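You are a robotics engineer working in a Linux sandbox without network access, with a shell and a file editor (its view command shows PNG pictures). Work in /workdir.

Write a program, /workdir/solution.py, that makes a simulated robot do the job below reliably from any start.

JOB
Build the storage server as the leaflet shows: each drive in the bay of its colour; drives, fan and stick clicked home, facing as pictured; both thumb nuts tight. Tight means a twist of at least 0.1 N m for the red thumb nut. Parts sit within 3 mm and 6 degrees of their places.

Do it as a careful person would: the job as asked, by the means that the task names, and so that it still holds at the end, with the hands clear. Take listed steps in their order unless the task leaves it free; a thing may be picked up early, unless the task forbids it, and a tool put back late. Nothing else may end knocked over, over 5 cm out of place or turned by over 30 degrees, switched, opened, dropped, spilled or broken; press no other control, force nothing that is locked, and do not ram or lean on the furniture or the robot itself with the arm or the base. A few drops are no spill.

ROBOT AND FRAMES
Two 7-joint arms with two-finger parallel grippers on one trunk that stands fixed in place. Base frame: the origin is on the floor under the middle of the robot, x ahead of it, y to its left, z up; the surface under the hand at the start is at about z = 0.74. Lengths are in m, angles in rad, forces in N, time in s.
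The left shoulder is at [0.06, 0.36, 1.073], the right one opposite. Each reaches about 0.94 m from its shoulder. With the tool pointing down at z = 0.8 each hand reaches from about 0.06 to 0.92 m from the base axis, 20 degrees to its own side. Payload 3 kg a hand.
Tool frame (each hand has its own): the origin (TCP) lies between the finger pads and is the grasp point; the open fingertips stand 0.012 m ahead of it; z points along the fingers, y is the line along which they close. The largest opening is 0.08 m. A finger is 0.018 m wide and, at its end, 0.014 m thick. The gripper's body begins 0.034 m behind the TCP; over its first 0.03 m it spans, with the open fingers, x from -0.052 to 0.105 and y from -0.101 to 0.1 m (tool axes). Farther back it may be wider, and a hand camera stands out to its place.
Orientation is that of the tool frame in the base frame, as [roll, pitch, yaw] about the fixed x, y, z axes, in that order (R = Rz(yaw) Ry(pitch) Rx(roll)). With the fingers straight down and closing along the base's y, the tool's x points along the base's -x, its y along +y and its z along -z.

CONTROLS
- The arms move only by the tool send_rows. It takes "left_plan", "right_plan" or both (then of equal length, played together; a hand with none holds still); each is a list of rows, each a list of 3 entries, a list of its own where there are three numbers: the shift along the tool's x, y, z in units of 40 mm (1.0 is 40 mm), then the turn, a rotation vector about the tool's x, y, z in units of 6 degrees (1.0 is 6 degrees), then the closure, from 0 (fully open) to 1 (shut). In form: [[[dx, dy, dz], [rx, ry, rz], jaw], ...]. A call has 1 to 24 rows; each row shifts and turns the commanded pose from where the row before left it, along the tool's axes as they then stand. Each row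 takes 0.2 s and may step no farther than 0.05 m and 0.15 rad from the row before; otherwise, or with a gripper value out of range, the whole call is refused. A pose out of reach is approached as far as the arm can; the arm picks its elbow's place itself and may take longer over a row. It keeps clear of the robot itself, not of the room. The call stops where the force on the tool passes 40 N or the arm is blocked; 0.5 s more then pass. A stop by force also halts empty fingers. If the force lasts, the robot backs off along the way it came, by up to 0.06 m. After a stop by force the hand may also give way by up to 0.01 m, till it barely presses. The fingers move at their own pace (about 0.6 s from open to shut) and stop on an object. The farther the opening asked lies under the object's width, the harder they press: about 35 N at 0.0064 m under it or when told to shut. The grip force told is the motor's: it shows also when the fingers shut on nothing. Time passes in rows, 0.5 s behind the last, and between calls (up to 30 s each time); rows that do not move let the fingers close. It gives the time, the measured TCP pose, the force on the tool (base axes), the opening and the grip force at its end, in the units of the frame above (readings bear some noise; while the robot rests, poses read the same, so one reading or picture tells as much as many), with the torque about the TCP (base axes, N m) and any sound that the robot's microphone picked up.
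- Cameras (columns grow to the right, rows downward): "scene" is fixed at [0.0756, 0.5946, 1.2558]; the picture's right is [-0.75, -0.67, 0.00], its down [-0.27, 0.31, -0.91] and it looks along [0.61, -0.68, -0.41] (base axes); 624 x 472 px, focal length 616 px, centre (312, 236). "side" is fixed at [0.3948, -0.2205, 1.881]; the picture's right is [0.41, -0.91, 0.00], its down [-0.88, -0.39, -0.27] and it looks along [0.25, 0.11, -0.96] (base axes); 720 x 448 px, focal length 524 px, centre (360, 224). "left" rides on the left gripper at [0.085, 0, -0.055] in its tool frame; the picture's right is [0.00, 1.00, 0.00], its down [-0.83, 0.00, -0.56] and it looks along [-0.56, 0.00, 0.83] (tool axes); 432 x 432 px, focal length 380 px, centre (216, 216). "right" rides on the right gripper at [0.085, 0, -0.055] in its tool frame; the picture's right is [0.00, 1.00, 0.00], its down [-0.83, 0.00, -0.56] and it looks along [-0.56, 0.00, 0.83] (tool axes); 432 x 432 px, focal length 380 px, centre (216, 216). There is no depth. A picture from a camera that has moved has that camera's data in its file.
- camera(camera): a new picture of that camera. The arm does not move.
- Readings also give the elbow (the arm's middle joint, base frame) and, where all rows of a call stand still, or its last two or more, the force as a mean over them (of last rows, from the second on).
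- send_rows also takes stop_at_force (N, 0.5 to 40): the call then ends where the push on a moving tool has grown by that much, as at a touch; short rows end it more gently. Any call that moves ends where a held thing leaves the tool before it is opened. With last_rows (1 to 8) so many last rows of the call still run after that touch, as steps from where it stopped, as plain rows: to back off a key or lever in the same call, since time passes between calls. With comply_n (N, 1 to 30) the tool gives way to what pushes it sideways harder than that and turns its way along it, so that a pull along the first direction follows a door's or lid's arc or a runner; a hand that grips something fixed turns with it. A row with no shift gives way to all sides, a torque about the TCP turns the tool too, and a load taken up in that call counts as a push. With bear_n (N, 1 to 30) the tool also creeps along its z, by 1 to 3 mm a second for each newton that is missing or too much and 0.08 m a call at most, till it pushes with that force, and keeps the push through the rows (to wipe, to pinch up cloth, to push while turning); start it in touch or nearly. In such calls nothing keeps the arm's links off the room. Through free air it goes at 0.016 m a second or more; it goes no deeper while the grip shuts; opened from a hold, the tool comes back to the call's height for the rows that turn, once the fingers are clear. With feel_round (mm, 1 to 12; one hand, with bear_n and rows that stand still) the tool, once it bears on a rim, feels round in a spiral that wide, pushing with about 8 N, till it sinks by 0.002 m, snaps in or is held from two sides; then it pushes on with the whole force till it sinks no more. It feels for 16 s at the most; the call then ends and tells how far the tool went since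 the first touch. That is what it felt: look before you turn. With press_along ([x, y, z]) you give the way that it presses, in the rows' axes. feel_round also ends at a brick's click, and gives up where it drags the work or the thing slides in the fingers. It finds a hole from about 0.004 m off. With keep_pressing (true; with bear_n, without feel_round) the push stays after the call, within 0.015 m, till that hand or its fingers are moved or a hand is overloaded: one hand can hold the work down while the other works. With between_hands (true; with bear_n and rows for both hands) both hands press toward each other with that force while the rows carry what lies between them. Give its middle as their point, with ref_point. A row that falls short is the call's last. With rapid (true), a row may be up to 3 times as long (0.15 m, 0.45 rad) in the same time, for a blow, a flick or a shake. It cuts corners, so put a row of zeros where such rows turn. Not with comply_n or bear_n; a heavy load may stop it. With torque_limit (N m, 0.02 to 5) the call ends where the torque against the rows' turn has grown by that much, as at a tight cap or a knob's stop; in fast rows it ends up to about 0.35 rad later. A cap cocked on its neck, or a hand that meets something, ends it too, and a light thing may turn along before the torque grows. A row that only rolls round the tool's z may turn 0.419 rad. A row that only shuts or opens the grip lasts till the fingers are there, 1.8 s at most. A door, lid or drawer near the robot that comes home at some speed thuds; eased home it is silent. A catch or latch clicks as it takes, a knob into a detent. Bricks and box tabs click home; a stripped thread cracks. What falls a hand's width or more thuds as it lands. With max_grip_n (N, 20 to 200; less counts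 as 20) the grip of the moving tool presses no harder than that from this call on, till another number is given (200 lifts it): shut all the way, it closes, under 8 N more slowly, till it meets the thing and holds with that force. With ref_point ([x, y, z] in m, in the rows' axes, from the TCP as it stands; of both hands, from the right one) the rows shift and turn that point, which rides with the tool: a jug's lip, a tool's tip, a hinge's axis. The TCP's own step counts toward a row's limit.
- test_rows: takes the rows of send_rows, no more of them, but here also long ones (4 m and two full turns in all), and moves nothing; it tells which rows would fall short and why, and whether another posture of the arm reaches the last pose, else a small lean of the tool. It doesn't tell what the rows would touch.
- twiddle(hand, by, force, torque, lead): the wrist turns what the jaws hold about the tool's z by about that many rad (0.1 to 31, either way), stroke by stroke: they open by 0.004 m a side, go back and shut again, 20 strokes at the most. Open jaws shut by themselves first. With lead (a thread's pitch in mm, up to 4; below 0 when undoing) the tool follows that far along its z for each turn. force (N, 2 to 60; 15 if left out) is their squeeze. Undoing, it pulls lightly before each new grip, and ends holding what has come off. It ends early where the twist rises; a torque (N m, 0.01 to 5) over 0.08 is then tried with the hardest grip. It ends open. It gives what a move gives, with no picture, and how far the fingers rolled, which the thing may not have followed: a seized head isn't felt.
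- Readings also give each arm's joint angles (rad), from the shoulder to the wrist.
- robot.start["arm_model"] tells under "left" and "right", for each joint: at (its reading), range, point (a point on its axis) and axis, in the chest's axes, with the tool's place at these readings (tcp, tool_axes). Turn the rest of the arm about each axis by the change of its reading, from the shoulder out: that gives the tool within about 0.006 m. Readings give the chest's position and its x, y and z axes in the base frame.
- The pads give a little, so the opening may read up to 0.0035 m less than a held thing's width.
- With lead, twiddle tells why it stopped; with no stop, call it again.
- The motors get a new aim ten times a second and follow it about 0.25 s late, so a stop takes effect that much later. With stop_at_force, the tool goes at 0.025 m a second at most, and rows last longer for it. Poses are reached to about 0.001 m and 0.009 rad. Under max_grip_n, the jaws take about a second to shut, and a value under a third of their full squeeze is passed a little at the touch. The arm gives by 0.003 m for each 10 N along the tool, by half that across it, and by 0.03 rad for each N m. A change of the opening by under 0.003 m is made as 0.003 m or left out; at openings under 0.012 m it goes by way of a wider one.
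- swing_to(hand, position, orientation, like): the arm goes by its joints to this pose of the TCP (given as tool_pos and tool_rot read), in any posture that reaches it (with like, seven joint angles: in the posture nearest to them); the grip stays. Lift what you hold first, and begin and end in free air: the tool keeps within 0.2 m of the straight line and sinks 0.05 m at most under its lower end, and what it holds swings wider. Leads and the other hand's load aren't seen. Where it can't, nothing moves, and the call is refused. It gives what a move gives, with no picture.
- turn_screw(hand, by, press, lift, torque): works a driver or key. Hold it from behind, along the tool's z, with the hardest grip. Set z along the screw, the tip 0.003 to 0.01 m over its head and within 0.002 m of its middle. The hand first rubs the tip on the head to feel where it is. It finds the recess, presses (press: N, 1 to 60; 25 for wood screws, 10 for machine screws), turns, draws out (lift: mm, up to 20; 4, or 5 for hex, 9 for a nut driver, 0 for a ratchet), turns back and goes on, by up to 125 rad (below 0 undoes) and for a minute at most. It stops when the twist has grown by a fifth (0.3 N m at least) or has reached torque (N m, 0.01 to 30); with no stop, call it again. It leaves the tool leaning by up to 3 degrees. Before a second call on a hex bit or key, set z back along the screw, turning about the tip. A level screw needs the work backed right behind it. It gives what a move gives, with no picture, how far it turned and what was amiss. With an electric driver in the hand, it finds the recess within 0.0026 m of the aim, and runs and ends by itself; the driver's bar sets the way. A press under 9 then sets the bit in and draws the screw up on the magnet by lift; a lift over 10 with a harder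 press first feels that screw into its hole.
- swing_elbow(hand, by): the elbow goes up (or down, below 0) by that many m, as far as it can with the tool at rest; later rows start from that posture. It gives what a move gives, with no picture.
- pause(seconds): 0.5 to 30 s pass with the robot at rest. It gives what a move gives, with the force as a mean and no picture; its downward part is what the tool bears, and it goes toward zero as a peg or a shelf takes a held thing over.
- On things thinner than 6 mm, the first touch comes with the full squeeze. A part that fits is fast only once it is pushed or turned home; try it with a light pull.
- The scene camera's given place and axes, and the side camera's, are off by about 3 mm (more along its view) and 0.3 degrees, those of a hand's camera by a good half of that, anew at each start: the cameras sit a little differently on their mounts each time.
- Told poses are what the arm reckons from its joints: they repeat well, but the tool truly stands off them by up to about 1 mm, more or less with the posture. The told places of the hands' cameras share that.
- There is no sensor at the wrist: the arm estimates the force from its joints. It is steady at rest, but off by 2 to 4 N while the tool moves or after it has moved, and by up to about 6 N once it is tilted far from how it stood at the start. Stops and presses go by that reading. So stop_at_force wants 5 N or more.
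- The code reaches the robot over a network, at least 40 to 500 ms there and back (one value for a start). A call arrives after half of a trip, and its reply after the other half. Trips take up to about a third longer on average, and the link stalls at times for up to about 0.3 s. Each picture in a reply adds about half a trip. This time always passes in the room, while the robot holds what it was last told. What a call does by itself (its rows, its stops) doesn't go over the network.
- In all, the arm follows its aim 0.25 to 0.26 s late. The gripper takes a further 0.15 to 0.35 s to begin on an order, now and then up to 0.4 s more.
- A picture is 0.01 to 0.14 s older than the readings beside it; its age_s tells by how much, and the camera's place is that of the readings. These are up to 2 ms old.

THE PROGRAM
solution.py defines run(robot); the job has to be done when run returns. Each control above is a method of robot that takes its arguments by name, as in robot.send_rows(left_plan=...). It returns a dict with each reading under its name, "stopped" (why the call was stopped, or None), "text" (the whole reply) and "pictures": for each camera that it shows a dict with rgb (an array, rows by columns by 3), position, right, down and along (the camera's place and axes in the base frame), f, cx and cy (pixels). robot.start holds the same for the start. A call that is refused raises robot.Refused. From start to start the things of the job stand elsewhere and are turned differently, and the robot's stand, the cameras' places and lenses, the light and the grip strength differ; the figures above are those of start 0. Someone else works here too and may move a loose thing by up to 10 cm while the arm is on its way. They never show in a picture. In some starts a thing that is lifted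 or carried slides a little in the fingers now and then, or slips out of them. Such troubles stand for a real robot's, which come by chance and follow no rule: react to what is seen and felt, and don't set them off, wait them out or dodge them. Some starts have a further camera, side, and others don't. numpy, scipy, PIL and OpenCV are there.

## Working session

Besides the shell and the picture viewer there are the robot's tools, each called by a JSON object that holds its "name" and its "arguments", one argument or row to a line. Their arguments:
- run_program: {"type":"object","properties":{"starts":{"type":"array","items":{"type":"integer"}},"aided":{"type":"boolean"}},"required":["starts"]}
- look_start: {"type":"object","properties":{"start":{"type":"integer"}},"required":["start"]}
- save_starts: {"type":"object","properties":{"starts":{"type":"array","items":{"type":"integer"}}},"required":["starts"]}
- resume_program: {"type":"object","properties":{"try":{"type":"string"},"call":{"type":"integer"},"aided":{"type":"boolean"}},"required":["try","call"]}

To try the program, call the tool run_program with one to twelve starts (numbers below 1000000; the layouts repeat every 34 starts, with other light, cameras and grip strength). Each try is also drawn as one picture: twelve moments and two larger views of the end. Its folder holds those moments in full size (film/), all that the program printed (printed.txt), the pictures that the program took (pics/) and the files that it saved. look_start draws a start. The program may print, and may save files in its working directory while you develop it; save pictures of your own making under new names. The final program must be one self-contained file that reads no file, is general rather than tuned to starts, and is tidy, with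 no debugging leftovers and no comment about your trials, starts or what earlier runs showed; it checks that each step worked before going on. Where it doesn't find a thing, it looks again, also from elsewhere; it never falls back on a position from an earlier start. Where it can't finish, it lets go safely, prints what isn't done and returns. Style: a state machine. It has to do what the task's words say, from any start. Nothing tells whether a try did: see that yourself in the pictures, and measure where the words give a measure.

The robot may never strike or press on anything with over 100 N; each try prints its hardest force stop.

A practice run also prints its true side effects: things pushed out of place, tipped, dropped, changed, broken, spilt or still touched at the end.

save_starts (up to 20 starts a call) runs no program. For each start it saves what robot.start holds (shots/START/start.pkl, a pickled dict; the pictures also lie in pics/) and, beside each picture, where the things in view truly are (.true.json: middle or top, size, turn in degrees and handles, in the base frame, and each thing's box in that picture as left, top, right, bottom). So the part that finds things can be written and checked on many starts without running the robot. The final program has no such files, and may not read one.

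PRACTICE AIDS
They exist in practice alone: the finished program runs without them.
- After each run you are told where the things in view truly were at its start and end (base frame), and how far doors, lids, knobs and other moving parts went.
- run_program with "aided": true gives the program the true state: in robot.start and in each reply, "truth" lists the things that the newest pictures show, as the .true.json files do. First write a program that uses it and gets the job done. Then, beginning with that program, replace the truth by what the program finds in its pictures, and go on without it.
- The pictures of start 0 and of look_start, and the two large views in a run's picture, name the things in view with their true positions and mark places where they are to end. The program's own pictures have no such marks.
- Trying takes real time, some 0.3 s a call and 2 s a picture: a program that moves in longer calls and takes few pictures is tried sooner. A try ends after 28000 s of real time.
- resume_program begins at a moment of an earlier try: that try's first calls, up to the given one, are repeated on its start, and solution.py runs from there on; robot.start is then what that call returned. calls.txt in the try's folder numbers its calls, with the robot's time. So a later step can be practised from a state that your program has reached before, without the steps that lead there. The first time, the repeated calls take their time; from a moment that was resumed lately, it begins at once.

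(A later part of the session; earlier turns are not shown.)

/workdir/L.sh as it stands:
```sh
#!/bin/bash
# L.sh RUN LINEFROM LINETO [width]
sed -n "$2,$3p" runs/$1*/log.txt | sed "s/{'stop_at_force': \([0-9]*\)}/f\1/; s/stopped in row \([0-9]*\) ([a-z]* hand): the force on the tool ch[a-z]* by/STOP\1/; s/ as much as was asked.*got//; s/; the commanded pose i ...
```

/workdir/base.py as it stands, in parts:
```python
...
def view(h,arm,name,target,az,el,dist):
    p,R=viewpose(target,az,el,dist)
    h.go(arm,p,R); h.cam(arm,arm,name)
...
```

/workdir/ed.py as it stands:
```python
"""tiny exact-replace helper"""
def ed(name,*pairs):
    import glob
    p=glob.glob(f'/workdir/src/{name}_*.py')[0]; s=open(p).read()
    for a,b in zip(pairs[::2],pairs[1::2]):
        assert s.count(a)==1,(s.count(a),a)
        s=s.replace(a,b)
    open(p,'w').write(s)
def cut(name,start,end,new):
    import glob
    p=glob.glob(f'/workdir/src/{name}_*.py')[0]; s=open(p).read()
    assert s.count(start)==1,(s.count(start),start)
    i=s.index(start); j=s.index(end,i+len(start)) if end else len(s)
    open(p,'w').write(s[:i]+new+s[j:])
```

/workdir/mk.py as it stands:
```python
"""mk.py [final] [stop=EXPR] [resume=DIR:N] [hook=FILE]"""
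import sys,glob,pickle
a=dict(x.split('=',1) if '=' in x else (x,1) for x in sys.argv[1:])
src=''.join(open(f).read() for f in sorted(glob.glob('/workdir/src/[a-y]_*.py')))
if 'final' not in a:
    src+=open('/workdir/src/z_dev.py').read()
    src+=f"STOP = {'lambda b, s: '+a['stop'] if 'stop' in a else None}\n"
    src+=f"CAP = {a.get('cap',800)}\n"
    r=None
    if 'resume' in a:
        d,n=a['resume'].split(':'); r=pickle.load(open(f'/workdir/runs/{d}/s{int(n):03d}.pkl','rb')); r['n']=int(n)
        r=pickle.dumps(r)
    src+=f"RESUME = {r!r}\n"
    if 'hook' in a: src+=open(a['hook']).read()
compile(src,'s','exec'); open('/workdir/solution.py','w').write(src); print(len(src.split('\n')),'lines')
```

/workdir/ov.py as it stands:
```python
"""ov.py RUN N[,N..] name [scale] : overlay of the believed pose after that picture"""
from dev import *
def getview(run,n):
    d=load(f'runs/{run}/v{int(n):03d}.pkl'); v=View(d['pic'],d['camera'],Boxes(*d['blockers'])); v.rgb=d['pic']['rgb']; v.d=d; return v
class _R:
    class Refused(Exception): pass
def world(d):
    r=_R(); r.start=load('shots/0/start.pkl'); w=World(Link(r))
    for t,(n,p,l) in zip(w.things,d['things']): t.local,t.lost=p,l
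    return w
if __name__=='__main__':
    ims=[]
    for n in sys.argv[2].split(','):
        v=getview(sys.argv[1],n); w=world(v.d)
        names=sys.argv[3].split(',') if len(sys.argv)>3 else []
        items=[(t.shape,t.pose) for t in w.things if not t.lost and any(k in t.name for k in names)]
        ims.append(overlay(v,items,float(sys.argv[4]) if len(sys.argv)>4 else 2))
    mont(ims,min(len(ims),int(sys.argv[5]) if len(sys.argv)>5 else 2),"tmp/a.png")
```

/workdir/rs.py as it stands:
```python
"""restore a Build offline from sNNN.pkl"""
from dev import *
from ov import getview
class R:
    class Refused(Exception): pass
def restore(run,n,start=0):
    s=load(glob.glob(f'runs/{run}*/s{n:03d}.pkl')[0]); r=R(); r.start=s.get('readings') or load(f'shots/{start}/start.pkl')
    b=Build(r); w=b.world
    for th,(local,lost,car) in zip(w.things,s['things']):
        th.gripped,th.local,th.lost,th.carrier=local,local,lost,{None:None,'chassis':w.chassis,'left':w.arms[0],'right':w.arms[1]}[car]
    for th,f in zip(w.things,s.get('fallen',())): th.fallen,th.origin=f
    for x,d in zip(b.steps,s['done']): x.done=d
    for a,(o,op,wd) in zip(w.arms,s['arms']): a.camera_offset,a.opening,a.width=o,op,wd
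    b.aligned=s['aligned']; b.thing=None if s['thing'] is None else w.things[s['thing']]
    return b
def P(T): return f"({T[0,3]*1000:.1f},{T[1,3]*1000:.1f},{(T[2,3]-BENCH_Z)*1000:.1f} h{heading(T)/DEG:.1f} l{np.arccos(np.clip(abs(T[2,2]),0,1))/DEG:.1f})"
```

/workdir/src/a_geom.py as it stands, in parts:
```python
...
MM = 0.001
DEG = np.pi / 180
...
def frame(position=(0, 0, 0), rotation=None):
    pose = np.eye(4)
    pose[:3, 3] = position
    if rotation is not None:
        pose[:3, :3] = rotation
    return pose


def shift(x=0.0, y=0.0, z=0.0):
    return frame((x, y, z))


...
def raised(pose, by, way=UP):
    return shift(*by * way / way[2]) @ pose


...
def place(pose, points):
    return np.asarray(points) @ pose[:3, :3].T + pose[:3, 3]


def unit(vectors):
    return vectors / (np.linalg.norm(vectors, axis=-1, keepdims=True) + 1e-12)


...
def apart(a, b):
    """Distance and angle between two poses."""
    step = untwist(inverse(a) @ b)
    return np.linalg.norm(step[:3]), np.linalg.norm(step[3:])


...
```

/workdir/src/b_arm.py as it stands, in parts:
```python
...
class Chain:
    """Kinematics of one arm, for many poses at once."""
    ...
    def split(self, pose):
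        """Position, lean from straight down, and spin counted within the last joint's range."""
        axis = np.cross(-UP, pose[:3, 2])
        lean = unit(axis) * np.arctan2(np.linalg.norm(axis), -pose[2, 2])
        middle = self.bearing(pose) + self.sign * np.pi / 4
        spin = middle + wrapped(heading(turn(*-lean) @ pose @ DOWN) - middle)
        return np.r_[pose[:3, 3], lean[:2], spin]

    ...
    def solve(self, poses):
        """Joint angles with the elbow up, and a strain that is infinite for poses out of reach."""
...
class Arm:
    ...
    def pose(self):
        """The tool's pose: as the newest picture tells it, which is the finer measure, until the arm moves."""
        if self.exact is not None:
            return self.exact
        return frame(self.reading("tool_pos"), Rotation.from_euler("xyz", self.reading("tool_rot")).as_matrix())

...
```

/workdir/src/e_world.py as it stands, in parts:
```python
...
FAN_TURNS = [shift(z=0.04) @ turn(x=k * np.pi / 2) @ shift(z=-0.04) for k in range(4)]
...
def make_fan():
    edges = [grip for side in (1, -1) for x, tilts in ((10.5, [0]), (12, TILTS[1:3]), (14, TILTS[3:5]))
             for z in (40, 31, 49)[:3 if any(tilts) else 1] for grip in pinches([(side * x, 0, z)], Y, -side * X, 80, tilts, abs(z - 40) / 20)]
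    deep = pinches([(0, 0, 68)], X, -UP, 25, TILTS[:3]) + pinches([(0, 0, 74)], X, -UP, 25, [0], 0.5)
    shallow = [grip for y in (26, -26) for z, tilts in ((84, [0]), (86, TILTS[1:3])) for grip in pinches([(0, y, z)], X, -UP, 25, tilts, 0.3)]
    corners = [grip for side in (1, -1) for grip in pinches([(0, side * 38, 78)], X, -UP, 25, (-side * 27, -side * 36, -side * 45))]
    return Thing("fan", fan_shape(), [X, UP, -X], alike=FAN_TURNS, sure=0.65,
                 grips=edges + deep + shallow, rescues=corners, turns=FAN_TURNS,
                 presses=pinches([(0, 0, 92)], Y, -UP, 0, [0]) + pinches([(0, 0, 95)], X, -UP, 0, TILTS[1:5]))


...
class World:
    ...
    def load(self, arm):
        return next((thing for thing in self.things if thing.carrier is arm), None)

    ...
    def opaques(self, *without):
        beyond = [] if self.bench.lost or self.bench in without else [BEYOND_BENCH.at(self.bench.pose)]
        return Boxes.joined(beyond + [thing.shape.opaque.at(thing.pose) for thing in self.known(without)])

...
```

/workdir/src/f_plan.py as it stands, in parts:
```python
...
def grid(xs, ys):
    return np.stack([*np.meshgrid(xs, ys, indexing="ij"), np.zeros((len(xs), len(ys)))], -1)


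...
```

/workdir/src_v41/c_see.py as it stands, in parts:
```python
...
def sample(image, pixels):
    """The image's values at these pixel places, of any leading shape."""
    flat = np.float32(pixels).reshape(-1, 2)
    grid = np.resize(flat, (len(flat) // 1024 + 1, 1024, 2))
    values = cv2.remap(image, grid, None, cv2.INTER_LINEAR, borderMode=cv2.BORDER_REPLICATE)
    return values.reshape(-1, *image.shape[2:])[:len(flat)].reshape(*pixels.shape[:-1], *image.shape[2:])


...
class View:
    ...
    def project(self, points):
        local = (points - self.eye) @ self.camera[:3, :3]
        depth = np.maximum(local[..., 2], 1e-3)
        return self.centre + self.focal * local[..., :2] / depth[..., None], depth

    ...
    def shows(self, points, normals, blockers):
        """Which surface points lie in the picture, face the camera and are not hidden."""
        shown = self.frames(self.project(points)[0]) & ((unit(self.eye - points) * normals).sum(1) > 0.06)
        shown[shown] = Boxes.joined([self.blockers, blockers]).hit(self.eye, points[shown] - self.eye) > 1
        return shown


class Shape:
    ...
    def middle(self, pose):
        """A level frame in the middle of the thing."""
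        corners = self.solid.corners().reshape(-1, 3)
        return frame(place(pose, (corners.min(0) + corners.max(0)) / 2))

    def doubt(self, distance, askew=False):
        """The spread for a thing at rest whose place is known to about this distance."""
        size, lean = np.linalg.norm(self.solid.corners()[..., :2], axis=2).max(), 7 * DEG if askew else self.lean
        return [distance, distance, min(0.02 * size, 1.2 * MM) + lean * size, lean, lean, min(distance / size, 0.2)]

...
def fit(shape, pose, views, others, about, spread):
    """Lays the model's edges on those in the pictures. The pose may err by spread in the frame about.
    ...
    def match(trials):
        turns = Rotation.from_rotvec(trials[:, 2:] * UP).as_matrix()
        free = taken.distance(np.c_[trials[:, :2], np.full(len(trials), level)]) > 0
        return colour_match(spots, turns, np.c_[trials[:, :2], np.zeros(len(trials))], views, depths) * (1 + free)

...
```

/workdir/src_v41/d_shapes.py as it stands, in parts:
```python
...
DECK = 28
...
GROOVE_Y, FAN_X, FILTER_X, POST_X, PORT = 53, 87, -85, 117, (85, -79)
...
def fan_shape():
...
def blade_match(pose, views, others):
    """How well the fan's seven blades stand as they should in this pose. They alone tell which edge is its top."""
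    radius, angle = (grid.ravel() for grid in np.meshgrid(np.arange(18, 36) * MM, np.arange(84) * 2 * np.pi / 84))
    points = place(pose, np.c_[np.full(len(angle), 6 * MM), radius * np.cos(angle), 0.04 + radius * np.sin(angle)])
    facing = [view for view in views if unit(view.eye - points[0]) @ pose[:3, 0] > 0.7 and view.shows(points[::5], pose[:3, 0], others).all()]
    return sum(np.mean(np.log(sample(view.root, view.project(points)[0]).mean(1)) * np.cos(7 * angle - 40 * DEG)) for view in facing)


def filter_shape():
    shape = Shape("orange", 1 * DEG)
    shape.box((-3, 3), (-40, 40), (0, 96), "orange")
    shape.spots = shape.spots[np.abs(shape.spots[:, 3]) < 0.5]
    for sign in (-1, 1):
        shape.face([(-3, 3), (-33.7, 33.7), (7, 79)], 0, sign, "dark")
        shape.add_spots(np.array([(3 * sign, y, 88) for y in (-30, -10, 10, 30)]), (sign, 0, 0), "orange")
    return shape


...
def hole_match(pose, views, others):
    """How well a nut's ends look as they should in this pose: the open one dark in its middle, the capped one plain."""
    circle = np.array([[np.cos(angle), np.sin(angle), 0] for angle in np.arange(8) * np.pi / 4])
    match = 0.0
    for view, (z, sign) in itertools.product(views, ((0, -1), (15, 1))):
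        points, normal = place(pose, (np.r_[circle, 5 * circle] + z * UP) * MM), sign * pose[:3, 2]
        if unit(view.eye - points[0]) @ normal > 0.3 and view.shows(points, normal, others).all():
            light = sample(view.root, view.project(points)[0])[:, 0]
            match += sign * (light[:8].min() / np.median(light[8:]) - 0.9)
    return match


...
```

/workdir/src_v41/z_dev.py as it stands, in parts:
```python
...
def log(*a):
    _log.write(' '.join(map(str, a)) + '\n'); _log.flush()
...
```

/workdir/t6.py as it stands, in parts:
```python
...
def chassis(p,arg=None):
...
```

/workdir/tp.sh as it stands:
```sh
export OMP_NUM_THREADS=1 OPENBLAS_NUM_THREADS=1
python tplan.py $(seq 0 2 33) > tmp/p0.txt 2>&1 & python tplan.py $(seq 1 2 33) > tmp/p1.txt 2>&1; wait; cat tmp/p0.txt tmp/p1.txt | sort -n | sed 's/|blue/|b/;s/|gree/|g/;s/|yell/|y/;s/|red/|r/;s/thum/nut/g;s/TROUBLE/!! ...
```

```bash
cd /workdir && ./L.sh 047 1 75 175 | grep -v swing_to; cat tmp/tp41.txt | grep -c . ; grep -c '!!' tmp/tp41.txt
```

```text
CHOOSE 
 plan fan seat left cost1.98 tool(579.8,-118.5,107.7 h1.6 l44.6) goal(618.7,-117.1,40.9 h-88.1 l0.2) 
PICK fan
 #180 t510 r 17 p[450.1 -499.8 380.2] F[-0.7 0.8 -0.3] gap0.0/0 
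 #181 t515 l 24 p[534.1 98.5 257.5] F[0.3 -0.7 1.4] gap29.3/0 
 #182 t518 l 13 p[579.7 -118.5 190.5] F[0.8 -1.4 -0.1] gap29.3/0 
 locate fan True [0.77, 0.21, 0.33, 0.21, 0.42, 0.27, 0.49] (620.8,-114.8,31.7 h-87.9 l3.7) d[-1.6 3.6 2.3][4. 0.2 0.1]
 #184 t524 l 7 f10 p[577.1 -117.7 146.7] F[0.5 -2.2 0.7] gap29.3/0 
 locate fan True [0.77, 0.2, 0.31, 0.16, 0.31, 0.0, 0.51] (616.4,-115.7,29.9 h-88.1 l1.2) d[0.8 -4.5 -1.5][-4.8 -0.5 -0.2]
 #186 t529 l 7 f10 p[578.9 -117.7 109.2] F[0.1 -1.9 0.7] gap29.3/0 
 #187 t530 l 2 p[578.8 -117.6 109.3] F[0.3 -2. 0.7] gap24.2/42 
 #188 t532 l 8 f9 p[579.1 -117.6 120.3] F[0. -1.3 -1.2] gap24.2/42 
CARRY fan
 #189 t535 l 10 p[579.3 -116.7 239. ] F[-0.3 -2. -0.5] gap24.2/42 
 #190 t536 l 1 f12 p[579.3 -118.7 237.8] F[-0.1 -1.7 0.3] gap24.2/42 
 gauge fan 0.95 (620.6,-117.5,156.2 h-88.1 l0.3) d[0. 1.2 -3.1][1.2 -0. -0. ]
 refine chassis 0.42 (616.1,-28.9,1.1 h-88.0 l0.1) d[-1.2 0.2 0. ][-0.1 -0. 0.1]
 #192 t541 l 11 f8 p[580. -116.6 131.9] F[0. -2.1 0.6] gap24.2/42 
 gauge fan 0.84 (619.5,-114.7,49.8 h-88.1 l0.0) d[-0.1 0. 0.1][0.1 0. -0.1]
 refine chassis 0.52 (615.6,-29.1,1.0 h-88.1 l0.1) d[0.2 -0.5 -0.1][-0.1 -0.1 -0.1]
INSERT fan
 #194 t547 l 24 f20 p[587. -118.5 138.8] F[-0.3 -2.7 0.2] gap24.2/42 
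 #195 t552 l 24 f20 p[588. -118.6 127.1] F[-1.3 -2.8 -1.5] gap24.2/42 
 #196 t556 l 15 f20 p[580.3 -119. 124.1] F[0.4 0.2 0.5] gap24.2/42 
 #197 t558 l 4 f9 p[579.8 -118.5 119.8] F[0.8 -1.3 0. ] gap24.2/42 
 #198 t559 l 2 p[579.7 -118.6 119.8] F[0.4 -1.7 0.8] gap29.3/0 
 #199 t561 l 9 p[580. -117.6 190.2] F[-0.3 -1.4 -0.6] gap29.3/0 
PRESS fan
 #200 t566 l 24 p[495.7 283.6 312.4] F[0.1 -1.9 0.9] gap29.3/0 
 #201 t570 l 13 p[451.2 501.5 378.2] F[1. -0.8 -0.1] gap29.3/0 
 #202 t574 r 16 p[619.9 -115. 189.5] F[-0.2 -0.1 0.4] gap0.0/0 
 #203 t576 r 7 f8 p[618.9 -116.7 138.7] F[1.3 -0.4 1.8] gap0.0/0 
 #204 t582 r 24 f34 p[618.5 -115.6 120.3] F[-2.8 -1.4 7.6] gap0.0/0 
 #205 t585 r 12 f34 p[618.9 -115.5 120.3] F[-9.6 -3.9 30.9] gap0.5/2 
 #206 t586 r 10 f40 p[620. -115.2 120.6] F[0. 0.1 0.6] gap0.0/0 stopped in row 3 (right hand): the force on the tool passed its limit at 40 N (the readings are from after the 
 #207 t588 r 9 p[620.3 -115.4 185.8] F[0. 0.9 0.1] gap0.0/0 
CHECK fan
 refine chassis 0.67 (615.8,-29.8,0.6 h-88.1 l0.2) d[0.7 0.1 -0.4][0.2 0. -0.1]
 locate fan True [0.72, 0.3, 0.34, 0.3, 0.37, 0.39, 0.57] (617.6,-116.4,29.1 h-87.8 l0.7) d[-0.5 -1. 0.6][-0.6 0.4 0.3]
PRESS fan
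 #209 t592 r 2 p[618.7 -116.5 187.1] F[-0.1 1.1 -0.8] gap0.0/0 
 #210 t595 r 7 f8 p[618.1 -117.1 138.6] F[-0.4 0.4 1.2] gap0.0/0 
 #211 t600 r 24 f34 p[619.2 -116.8 120.4] F[-2.9 -0.5 8. ] gap0.2/1 
 #212 t603 r 13 f34 p[620.7 -117.2 120.2] F[-1.7 -0.3 5.4] gap0.0/1 stopped in row 13 (right hand): the force on the tool passed its limit at 48 N (the readings are from after
 #213 t606 r 10 f40 p[618.4 -116.7 120.4] F[-9.4 -7.3 34.4] gap0.2/2 
 #214 t608 r 9 p[617.4 -116.4 170. ] F[0.2 0.4 -0.4] gap0.0/0 
CHECK fan
 refine chassis 0.67 (615.9,-30.3,0.8 h-88.1 l0.3) d[0.5 0.1 0.1][0. 0.1 0.1]
 locate fan True [0.74, 0.2, 0.34, 0.28, 0.34, 0.36, 0.45] (618.6,-117.2,29.1 h-88.4 l0.5) d[-0.1 -0.2 0.6][0.3 -0. -0.3]
TROUBLE the fan is not home
RECOVER fan
 #216 t612 r 4 p[617.5 -116.3 187.2] F[1. 0.5 -0.6] gap0.0/0 
CHOOSE 
 plan fan seat left cost2.03 tool(580.0,-118.6,106.8 h1.5 l45.5) goal(618.8,-117.3,40.5 h-88.1 l0.3) 
PICK fan
 #217 t617 r 16 p[452.7 -501.1 380.2] F[-0.2 1.2 1.2] gap0.0/0 
 #218 t623 l 24 p[532.2 109.3 259.2] F[-0.1 -1.3 1.3] gap29.3/0 
 #219 t626 l 14 p[579.5 -118.6 189.8] F[-0.1 -1.4 0.6] gap29.3/0 
 locate fan True [0.77, 0.18, 0.34, 0.24, 0.4, 0.0, 0.5] (619.9,-115.3,30.5 h-88.1 l2.5) d[-1.9 1.4 1.4][2. 0.2 0.3]
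 #221 t630 l 6 f10 p[577.4 -118.1 147.1] F[-0.1 -1.4 0.3] gap29.3/0 
 locate fan True [0.76, 0.17, 0.29, 0.24, 0.31, 0.25, 0.51] (619.2,-115.9,29.4 h-88.0 l0.9) d[0.6 -0.8 -1.1][-1.6 -0.4 0.1]
 #223 t635 l 6 f10 p[579. -117.1 106.2] F[-0.6 -3.1 1.1] gap29.3/0 
 #224 t637 l 2 p[579. -117.1 106.2] F[-0.3 -3.1 0.9] gap24.5/43 
 #225 t639 l 7 f9 p[579.4 -117. 117.8] F[-0.4 -3.5 -0.9] gap24.5/43 
CARRY fan
 #226 t641 l 10 p[578.7 -116.5 235.3] F[-0.6 -0.3 -0.8] gap24.5/43 
 #227 t642 l 1 f12 p[579.7 -119.3 235.2] F[-0.6 -0.2 -0.7] gap24.5/42 
34
1
```

```bash
cd /workdir && grep '!!' tmp/tp41.txt | cut -c1-300; grep -n "fan" runs/046_start1102/log.txt | head -24 | cut -c1-200; cat > tmp/e4.py <<'E'
from rs import *
from ov import world
for run in sys.argv[1:]:
  for f in sorted(glob.glob(f'runs/{run}/v*.pkl')):
    n=int(f[-7:-4]); v=getview(run,n); w=world(v.d)
    if w.fan.lost: continue
    o=w.opaques(w.fan); p,sh=fit(w.fan.shape,w.fan.pose,[v],o,w.fan.shape.middle(w.fan.pose),w.fan.shape.doubt(2*MM))
    m=[blade_match(p@s,[v],o) for s in FAN_TURNS]
    if any(m): print(run,n,P(p),round(sh,2),np.round(np.array(m)*100,1),round(np.linalg.norm(v.eye-p[:3,3]),2),round(unit(v.eye-w.fan.shape.middle(p)[:3,3])@p[:3,0],2))
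E
PYTHONPATH=$PYTHONPATH:. python tmp/e4.py 046_start1102 047_start1102
```

```text
18: fan r0>l z134/52 l0 R(0.69,0.30)|nut l0 z88/45 R(0.75,0.27)|nut r0 z69/58 R(0.75,-0.49)|slide r0 20/20 |b l30 z127/49|g r15 z93/27|y l0 z127/45|r l0 z93/25| !! no way to take the fan 70s route0.4s
31:      locate fan True [0.0, 0.74] (787.6,161.7,13.5 h84.3 l89.9) d 2.4s
205:   plan fan relay left cost1.70 tool(827.0,155.1,25.6 h170.4 l15.2) goalFalse via (692.9,39.2,269.6 h114.0 l55.1) tool(678.7,-14.8,308.5 h180.0 l55.1) 0.8s
206:PICK fan
209:      locate fan True [0.89] (789.0,159.6,13.1 h-9.4 l89.6) d[-0.5  1.8  1.8][ 0.1 -0.5  1.5] 0.0s
212:      locate fan True [0.84] (835.0,192.6,12.6 h115.6 l89.9) d[ -0.2 -40.3  39.7][-89.9   0.5   0.3] 0.1s
215:   plan fan relay left cost1.78 tool(828.3,153.2,24.7 h170.3 l15.1) goalFalse via (722.1,7.5,306.2 h114.0 l70.0) tool(678.7,-14.8,308.5 h180.0 l55.1) 0.9s
216:PICK fan
219:      locate fan True [0.89] (835.3,192.0,12.9 h-14.8 l90.0) d[ 0.3 -0.3  0.5][-0.  -0.2 -0.6] 0.0s
222:      locate fan True [0.83] (835.3,192.5,12.6 h120.5 l89.9) d[-0.3  0.1 -0.5][0.  0.2 0.6] 0.1s
228:HAND_OVER fan
233:      gauge fan 0.64  (723.2,8.5,307.2 h114.0 l70.0) d[-0.2 -0.3  0. ][-0.1  0.   0.2] 0.1s
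241:      gauge fan 0.66  (721.5,8.1,306.4 h114.3 l69.7) d[0.3 0.1 0.3][ 0.3 -0.3  0.1] 0.0s
246:   plan fan seat right cost0.00 tool(678.3,-14.9,309.0 h179.5 l55.4) goal(618.6,-117.0,41.2 h-88.3 l0.3) via (695.4,-42.6,262.9 h0.1 l48.2) tool(681.3,35.1,301.6 h71.3 l48.2) 0.1s
247:HAND_OVER fan
250:      gauge fan 0.87  (696.2,-42.8,263.6 h0.2 l48.5) d[-0.3 -0.1 -0. ][-0.1  0.2  0.1] 0.0s
259:      gauge fan 0.75  (695.9,-43.7,262.9 h-0.2 l48.8) d[-0.3 -1.1  0.4][-1.1  0.3  0.1] 0.1s
262:   plan fan seat left cost0.00 tool(682.1,34.2,301.7 h71.3 l47.9) goal(618.6,-117.0,41.2 h-88.3 l0.3)  0.1s
263:CARRY fan
267:      gauge fan 0.72  (620.5,-117.0,159.8 h-88.2 l0.0) d[-0.5  0.4 -0.4][ 1.3  0.2 -0.3] 0.0s
271:      gauge fan 0.69  (617.5,-116.1,50.7 h-87.8 l0.0) d[ 0.5  0.4 -0. ][ 0.2 -0.3  0.4] 0.0s
273:INSERT fan
280:PRESS fan
290:CHECK fan
293:      locate fan True [0.72, 0.24, 0.31, 0.26, 0.39, 0.37, 0.59] (618.3,-116.5,28.4 h-88.2 l0.3) d[-0.6 -0.6  0.3][ 0.   0.2 -0. ] 2.4s
046_start1102 116 (789.2,159.8,12.3 h115.5 l89.9) 0.81 [0.  0.  0.  3.2] 0.1 0.66
046_start1102 121 (835.6,192.5,12.3 h119.8 l89.9) 0.8 [3.3 0.  0.  0. ] 0.13 0.66
```

```bash
cd /workdir && cat > tmp/e4.py <<'E'
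from rs import *
from ov import world
def bm(pose,view,others):
    radius, angle = (grid.ravel() for grid in np.meshgrid(np.arange(18, 36) * MM, np.arange(84) * 2 * np.pi / 84))
    points = place(pose, np.c_[np.full(len(angle), 6 * MM), radius * np.cos(angle), 0.04 + radius * np.sin(angle)])
    sh=view.shows(points,pose[:3,0],others)
    if sh.mean()<0.6: return None
    L=np.log(sample(view.root, view.project(points)[0]).mean(1)); L=(L-L[sh].mean())*sh
    z=np.mean(L*np.exp(1j*(7*angle-40*DEG))); return abs(z)*100,np.angle(z)/DEG,sh.mean()
for run in sys.argv[1:]:
  fs=sorted(glob.glob(f'runs/{run}/v*.pkl')); first=None
  for f in fs:
    w=world(load(f))
    if not w.fan.lost: first=w; break
  for f in fs:
    n=int(f[-7:-4]); v=getview(run,n); w=world(v.d)
    if w.fan.lost: w=first
    if v.d['things'][9][0] and apart(w.fan.pose,w.chassis.pose@shift(FAN_X*MM,0,DECK*MM))[0]<0.02: break
    o=w.opaques(w.fan); c=unit(v.eye-fan_shape().middle(w.fan.pose)[:3,3])@w.fan.pose[:3,0]
    if c<0.4 or not bm(w.fan.pose,v,o): continue
    p,sh=fit(w.fan.shape,w.fan.pose,[v],o,w.fan.shape.middle(w.fan.pose),w.fan.shape.doubt(2*MM))
    r=bm(p,v,o)
    if r: print(run[-4:],n,P(p),f'fit{sh:.2f} d{np.linalg.norm(v.eye-p[:3,3]):.2f} face{c:.2f} amp{r[0]:.1f} ph{r[1]:.0f} vis{r[2]:.2f}')
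E
PYTHONPATH=$PYTHONPATH:. python tmp/e4.py 046_start1102 046_start1100 046_start1105 046_start1103
```

```text
1102 4 (788.6,161.7,10.4 h71.7 l89.8) fit0.71 d0.61 face0.89 amp1.8 ph18 vis1.00
1102 6 (788.6,161.8,8.2 h-169.7 l89.7) fit0.68 d0.61 face0.88 amp2.1 ph8 vis1.00
1102 31 (788.5,160.4,11.8 h-170.6 l89.8) fit0.85 d0.35 face0.62 amp4.3 ph8 vis0.88
1102 114 (789.5,159.5,12.1 h-10.0 l89.6) fit0.88 d0.22 face0.91 amp5.8 ph4 vis0.89
1102 116 (789.2,159.8,12.3 h115.5 l89.9) fit0.81 d0.10 face0.65 amp7.8 ph24 vis1.00
1102 119 (835.7,191.9,12.0 h-15.1 l90.0) fit0.88 d0.23 face0.91 amp5.2 ph-90 vis0.88
1102 121 (835.6,192.5,12.3 h119.7 l89.9) fit0.80 d0.13 face0.65 amp7.8 ph-65 vis1.00
1102 130 (723.2,8.4,307.2 h114.0 l70.0) fit0.62 d0.11 face0.41 amp2.5 ph-37 vis1.00
1100 5 (608.6,352.6,14.6 h78.5 l88.6) fit0.70 d0.55 face0.98 amp1.5 ph47 vis1.00
1100 119 (609.0,352.3,16.1 h100.9 l87.6) fit0.76 d0.25 face0.93 amp5.7 ph12 vis1.00
1100 121 (609.1,352.7,15.9 h100.8 l88.0) fit0.82 d0.14 face0.78 amp8.4 ph14 vis1.00
1100 130 (641.6,7.2,295.8 h89.6 l89.9) fit0.74 d0.12 face0.62 amp3.3 ph24 vis1.00
1105 4 (694.2,267.8,11.4 h24.9 l89.1) fit0.78 d0.57 face0.98 amp1.5 ph-5 vis1.00
1105 6 (695.1,269.1,10.9 h92.8 l88.7) fit0.85 d0.61 face0.91 amp1.5 ph13 vis1.00
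1105 98 (696.2,268.1,12.3 h91.0 l88.8) fit0.81 d0.32 face0.88 amp5.0 ph-9 vis1.00
1105 121 (695.1,271.1,10.8 h78.5 l88.3) fit0.71 d0.38 face0.64 amp2.5 ph40 vis1.00
1105 123 (695.3,271.0,11.9 h80.2 l88.2) fit0.67 d0.34 face0.53 amp2.5 ph62 vis1.00
1105 140 (694.7,266.5,14.0 h113.3 l89.5) fit0.84 d0.23 face0.94 amp4.9 ph7 vis1.00
1105 142 (695.2,266.3,14.1 h90.3 l88.7) fit0.76 d0.12 face0.78 amp7.9 ph15 vis1.00
1105 153 (691.6,269.3,12.8 h-126.2 l89.1) fit0.82 d0.24 face0.94 amp4.8 ph7 vis1.00
1105 155 (692.0,269.1,12.8 h-98.5 l89.8) fit0.76 d0.12 face0.78 amp8.0 ph10 vis1.00
1105 163 (680.0,33.5,263.6 h89.4 l44.7) fit0.67 d0.08 face0.63 amp5.1 ph34 vis1.00
1103 6 (615.2,-18.8,12.7 h-113.8 l89.6) fit0.87 d0.55 face0.99 amp2.6 ph-15 vis1.00
1103 11 (615.6,-21.2,10.7 h-100.0 l90.0) fit0.85 d0.58 face0.95 amp1.8 ph11 vis1.00
1103 15 (616.1,-20.8,12.7 h-168.0 l89.5) fit0.75 d0.24 face0.94 amp6.1 ph-4 vis1.00
1103 17 (616.3,-20.6,12.5 h-125.8 l89.8) fit0.76 d0.14 face0.77 amp8.8 ph12 vis1.00
1103 20 (571.1,-55.1,12.2 h-164.8 l89.8) fit0.71 d0.23 face0.94 amp5.9 ph-93 vis1.00
1103 21 (616.0,-20.7,12.8 h-169.2 l89.4) fit0.72 d0.25 face0.94 amp6.0 ph-3 vis1.00
1103 23 (616.3,-20.9,13.1 h-141.6 l89.8) fit0.76 d0.14 face0.77 amp8.4 ph14 vis1.00
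1103 26 (571.0,-55.5,12.1 h-166.6 l89.8) fit0.73 d0.23 face0.94 amp6.0 ph-90 vis1.00
1103 28 (615.9,-20.9,12.5 h-163.3 l89.5) fit0.73 d0.25 face0.94 amp5.7 ph-4 vis1.00
1103 30 (616.4,-20.9,12.7 h-126.9 l89.8) fit0.75 d0.14 face0.78 amp8.4 ph11 vis1.00
1103 33 (571.0,-55.3,12.3 h-173.4 l89.9) fit0.72 d0.23 face0.94 amp6.1 ph-94 vis1.00
1103 35 (615.8,-20.8,12.5 h-154.9 l89.5) fit0.74 d0.25 face0.94 amp6.2 ph-4 vis1.00
1103 37 (616.1,-20.7,13.0 h-114.7 l90.0) fit0.72 d0.14 face0.78 amp8.6 ph13 vis1.00
1103 40 (571.1,-55.4,12.4 h178.4 l90.0) fit0.71 d0.23 face0.94 amp6.2 ph-96 vis1.00
1103 42 (615.8,-20.9,12.6 h-149.3 l89.6) fit0.75 d0.25 face0.94 amp5.9 ph-5 vis1.00
1103 44 (616.2,-21.0,13.0 h-132.5 l89.9) fit0.72 d0.14 face0.77 amp8.8 ph14 vis1.00
1103 47 (570.9,-55.2,12.3 h-164.2 l89.8) fit0.75 d0.23 face0.94 amp6.4 ph-94 vis1.00
1103 49 (615.7,-20.8,12.9 h-159.9 l89.5) fit0.72 d0.25 face0.94 amp5.9 ph-2 vis1.00
1103 51 (616.0,-20.9,12.9 h-140.3 l89.8) fit0.75 d0.14 face0.77 amp8.8 ph12 vis1.00
1103 54 (571.0,-55.6,12.4 h176.6 l90.0) fit0.73 d0.23 face0.94 amp5.8 ph-97 vis1.00
1103 56 (615.9,-21.3,13.2 h139.0 l89.8) fit0.81 d0.23 face0.91 amp6.6 ph-2 vis0.88
1103 58 (616.3,-20.6,12.5 h-91.9 l90.0) fit0.79 d0.13 face0.65 amp7.7 ph28 vis1.00
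1103 118 (747.3,302.0,37.7 h-90.3 l89.9) fit0.71 d0.33 face0.72 amp2.6 ph20 vis0.86
```

```bash
cd /workdir && python - <<'E'
from ed import *
cut('d','    facing = [view for view in views if unit(view.eye - points[0])','\n\ndef filter_shape','''    match = 0.0
    for view in views:
        seen = view.shows(points, pose[:3, 0], others)
        if unit(view.eye - points.mean(0)) @ pose[:3, 0] > 0.75 and seen.mean() > 0.8:
            light = np.log(sample(view.root, view.project(points[seen])[0]).mean(1))
            match += (light - light.mean()) @ np.cos(7 * angle[seen] - 45 * DEG)
    return match
''')
ed('e','grips=edges + deep + shallow, rescues=corners, turns','grips=edges + deep + shallow + corners, turns',
'(-side * 27, -side * 36, -side * 45))]','(-side * 27, -side * 36, -side * 45), 0.5)]')
E
bash tp.sh > tmp/tp42.txt 2>&1; grep -c '!!' tmp/tp42.txt; python - <<'E'
import re
a=open('/workdir/tmp/tp41.txt').read().split('\n'); b=open('/workdir/tmp/tp42.txt').read().split('\n')
for l in b:
    if l: print(l.split(':')[0], ' |'.join(re.sub(r' z\d+/\d+','',x) for x in l.split(':',1)[1].split('|') if re.match(r' ?(fan|dust|side|drag|!!)',x.strip()) ), l.split('|')[-1][-16:])
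E
```

```text
0
0 fan l0>r>l l45 |dust l0 |side r0 |side r0  17s route0.8s
1 fan l15>r>l l45 |dust l0 |side r0 |side r0  22s route0.8s
2  fan r0>l l0 R(0.64,0.40) |fan l0 |dust l0 |side r0 |side r0  29s route0.5s
3 fan l15>r>l l45 |dust l0 |side r0 |side r0  27s route0.8s
4 fan l30v!4.0>r>l l0 R(0.58,0.25) |fan r15 |dust l0 |side r0 |side r0  29s route0.9s
5 fan l15>r>l l45 |dust l0 |side r0 |side r0  25s route0.8s
6 fan l0>r r0 R(0.76,-0.15) |fan r0 |dust l0 |side r0 |side r0  23s route0.3s
7 fan l0>r HIGH-2 r0 R(0.72,-0.29) |fan r0 |dust l0 |side r0 |side r0  31s route0.5s
8 fan l30v!3.2>r r0 R(0.78,-0.11) |fan r0 |dust l0 |side r0 |side r0  25s route0.3s
9 fan l0>r r0 R(0.81,-0.19) |fan r0 |dust l0 |side r0 |side r0  19s route0.3s
10 fan l15>r r27 R(0.76,0.08) |fan l0 |dust l0 |side r0 |side r0  23s route0.4s
11 fan l0>r r0 R(0.74,-0.24) |fan r0 |dust l0 |side r0 |side r0  26s route0.6s
12 fan l0>r r0 R(0.78,-0.16) |fan r0 |dust l0 |side r0 |side r0  22s route0.3s
13 fan l0>r HIGH-2 r0 R(0.72,-0.53) |fan r0 |dust l0 |side r0 |side r0  27s route0.6s
14 fan l15>r>l l45 |dust l0 |side r0 |side r0  21s route0.8s
15  fan r0>l>r r36 R(0.58,0.30) |fan l15 |dust l0 |side r0 |side r0  29s route1.0s
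16 fan l15 |dust l0 |side r0 |side r0  17s route0.2s
17 fan l0>r r0 R(0.81,-0.27) |fan r0 |dust l0 |side r0 |side r0  23s route0.3s
18  fan r0>l l0 R(0.69,0.30) |fan l45 |dust l0 |side r0 |side r0  25s route0.5s
19 fan l0>r HIGH-2 r0 R(0.76,-0.17) |fan r0 |dust l0 |side r0 |side r0  24s route0.2s
20 fan l0>r HIGH-2 r0 R(0.76,-0.38) |fan r0 |dust l0 |side r0 |side r0  20s route0.6s
21 drag fan l22!3.9 [0.02 0.03 0.  ] |fan l30v!3.8>r>l l15 |dust l0 |side r0 |side r0  26s route1.2s
22  fan r0>l l27v R(0.79,0.35) |fan l36v!3.5>r r15v |dust l0 |side r0 |side r0  22s route0.7s
23 fan l0>r r0 R(0.81,-0.36) |fan r0 |dust l0 |side r0 |side r0  27s route0.5s
24 fan l0>r r0 R(0.72,-0.24) |fan r0 |dust l0 |side r0 |side r0  15s route0.6s
25  fan r0>l l0 R(0.69,0.35) |fan l15 |dust l0 |side r0 |side r0  26s route0.4s
26 fan l0>r r0 R(0.78,-0.12) |fan r0 |dust l0 |side r0 |side r0  24s route0.3s
27  fan r0>l l0 R(0.64,0.35) |fan l0 |dust l0 |side r0 |side r0  29s route0.8s
28  fan l15>r r27v R(0.72,-0.43) |fan r0 |dust l0 |side r0 |side r0  29s route0.4s
29 fan l15>r>l l45 |dust l0 |side r0 |side r0  23s route0.8s
30 fan l0>r r0 R(0.79,-0.34) |fan r0 |dust l0 |side r0 |side r0  27s route0.3s
31 fan l0>r r0 R(0.79,-0.34) |fan r0 |dust l0 |side r0 |side r0  25s route0.9s
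32 fan l0>r r0 R(0.81,-0.22) |fan r0 |dust l0 |side r0 |side r0  21s route0.3s
33 fan l0>r HIGH-2 r0 R(0.78,-0.20) |fan r0 |dust l0 |side r0 |side r0  25s route0.3s
```

```bash
cd /workdir && cat > tmp/e5.py <<'E'
from rs import *
import re
for f in sorted(glob.glob('runs/0[34]*/log.txt')):
    run=f.split('/')[1]
    if run[:3] not in ('039','046','038','037'): continue
    L=open(f).read().split('\n')
    for i,l in enumerate(L):
        if re.match('INSERT (fan|dust|side)',l):
            n=[int(x.split('#')[1].split()[0]) for x in L[i-4:i] if 'picture' in x]
            if not n: continue
            d=load(f'runs/{run}/v{n[-1]:03d}.pkl'); ss=sorted(glob.glob(f'runs/{run}/s*.pkl'))
            s=load(ss[0]); rd=s['readings']; ch=Chain(s['model'][d['side']],frame(rd['chest position'],np.transpose(rd['chest axes'])),d['side'])
            q=ch.solve([raised(d['tool'],-0.012)])[0][0,3]
            if q<1.25: print(run[-4:],l[7:11],d['side'][0],f'{q:.2f}', 'REACH' if any('out of reach' in x for x in L[i:i+6]) else '',end=' | ')
E
PYTHONPATH=$PYTHONPATH:. python tmp/e5.py
```

```text
1024 fan l 0.97 REACH | 1024 fan l 0.97 REACH | 1041 fan l 0.99  | 1041 fan l 1.01  | 1064 fan l 1.21  | 1064 fan l 1.20  | 1067 dust r 1.02  | 1074 fan l 1.22  | 1074 fan l 1.25  | 1074 fan l 1.23  | 1075 fan l 0.99  | 1102 fan l 1.24  | 1106 fan l 0.88 REACH | 1108 fan l 0.85  | 1109 fan l 0.98  | 
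```

```bash
cd /workdir && python - <<'E'
from ed import *
ed('e','(-side * 27, -side * 36, -side * 45), 0.5)]','(-side * 27, -side * 36, -side * 45), 1.5)]')
E
python mk.py cap=900; cp -r src src_v42
```

```text
2415 lines
```

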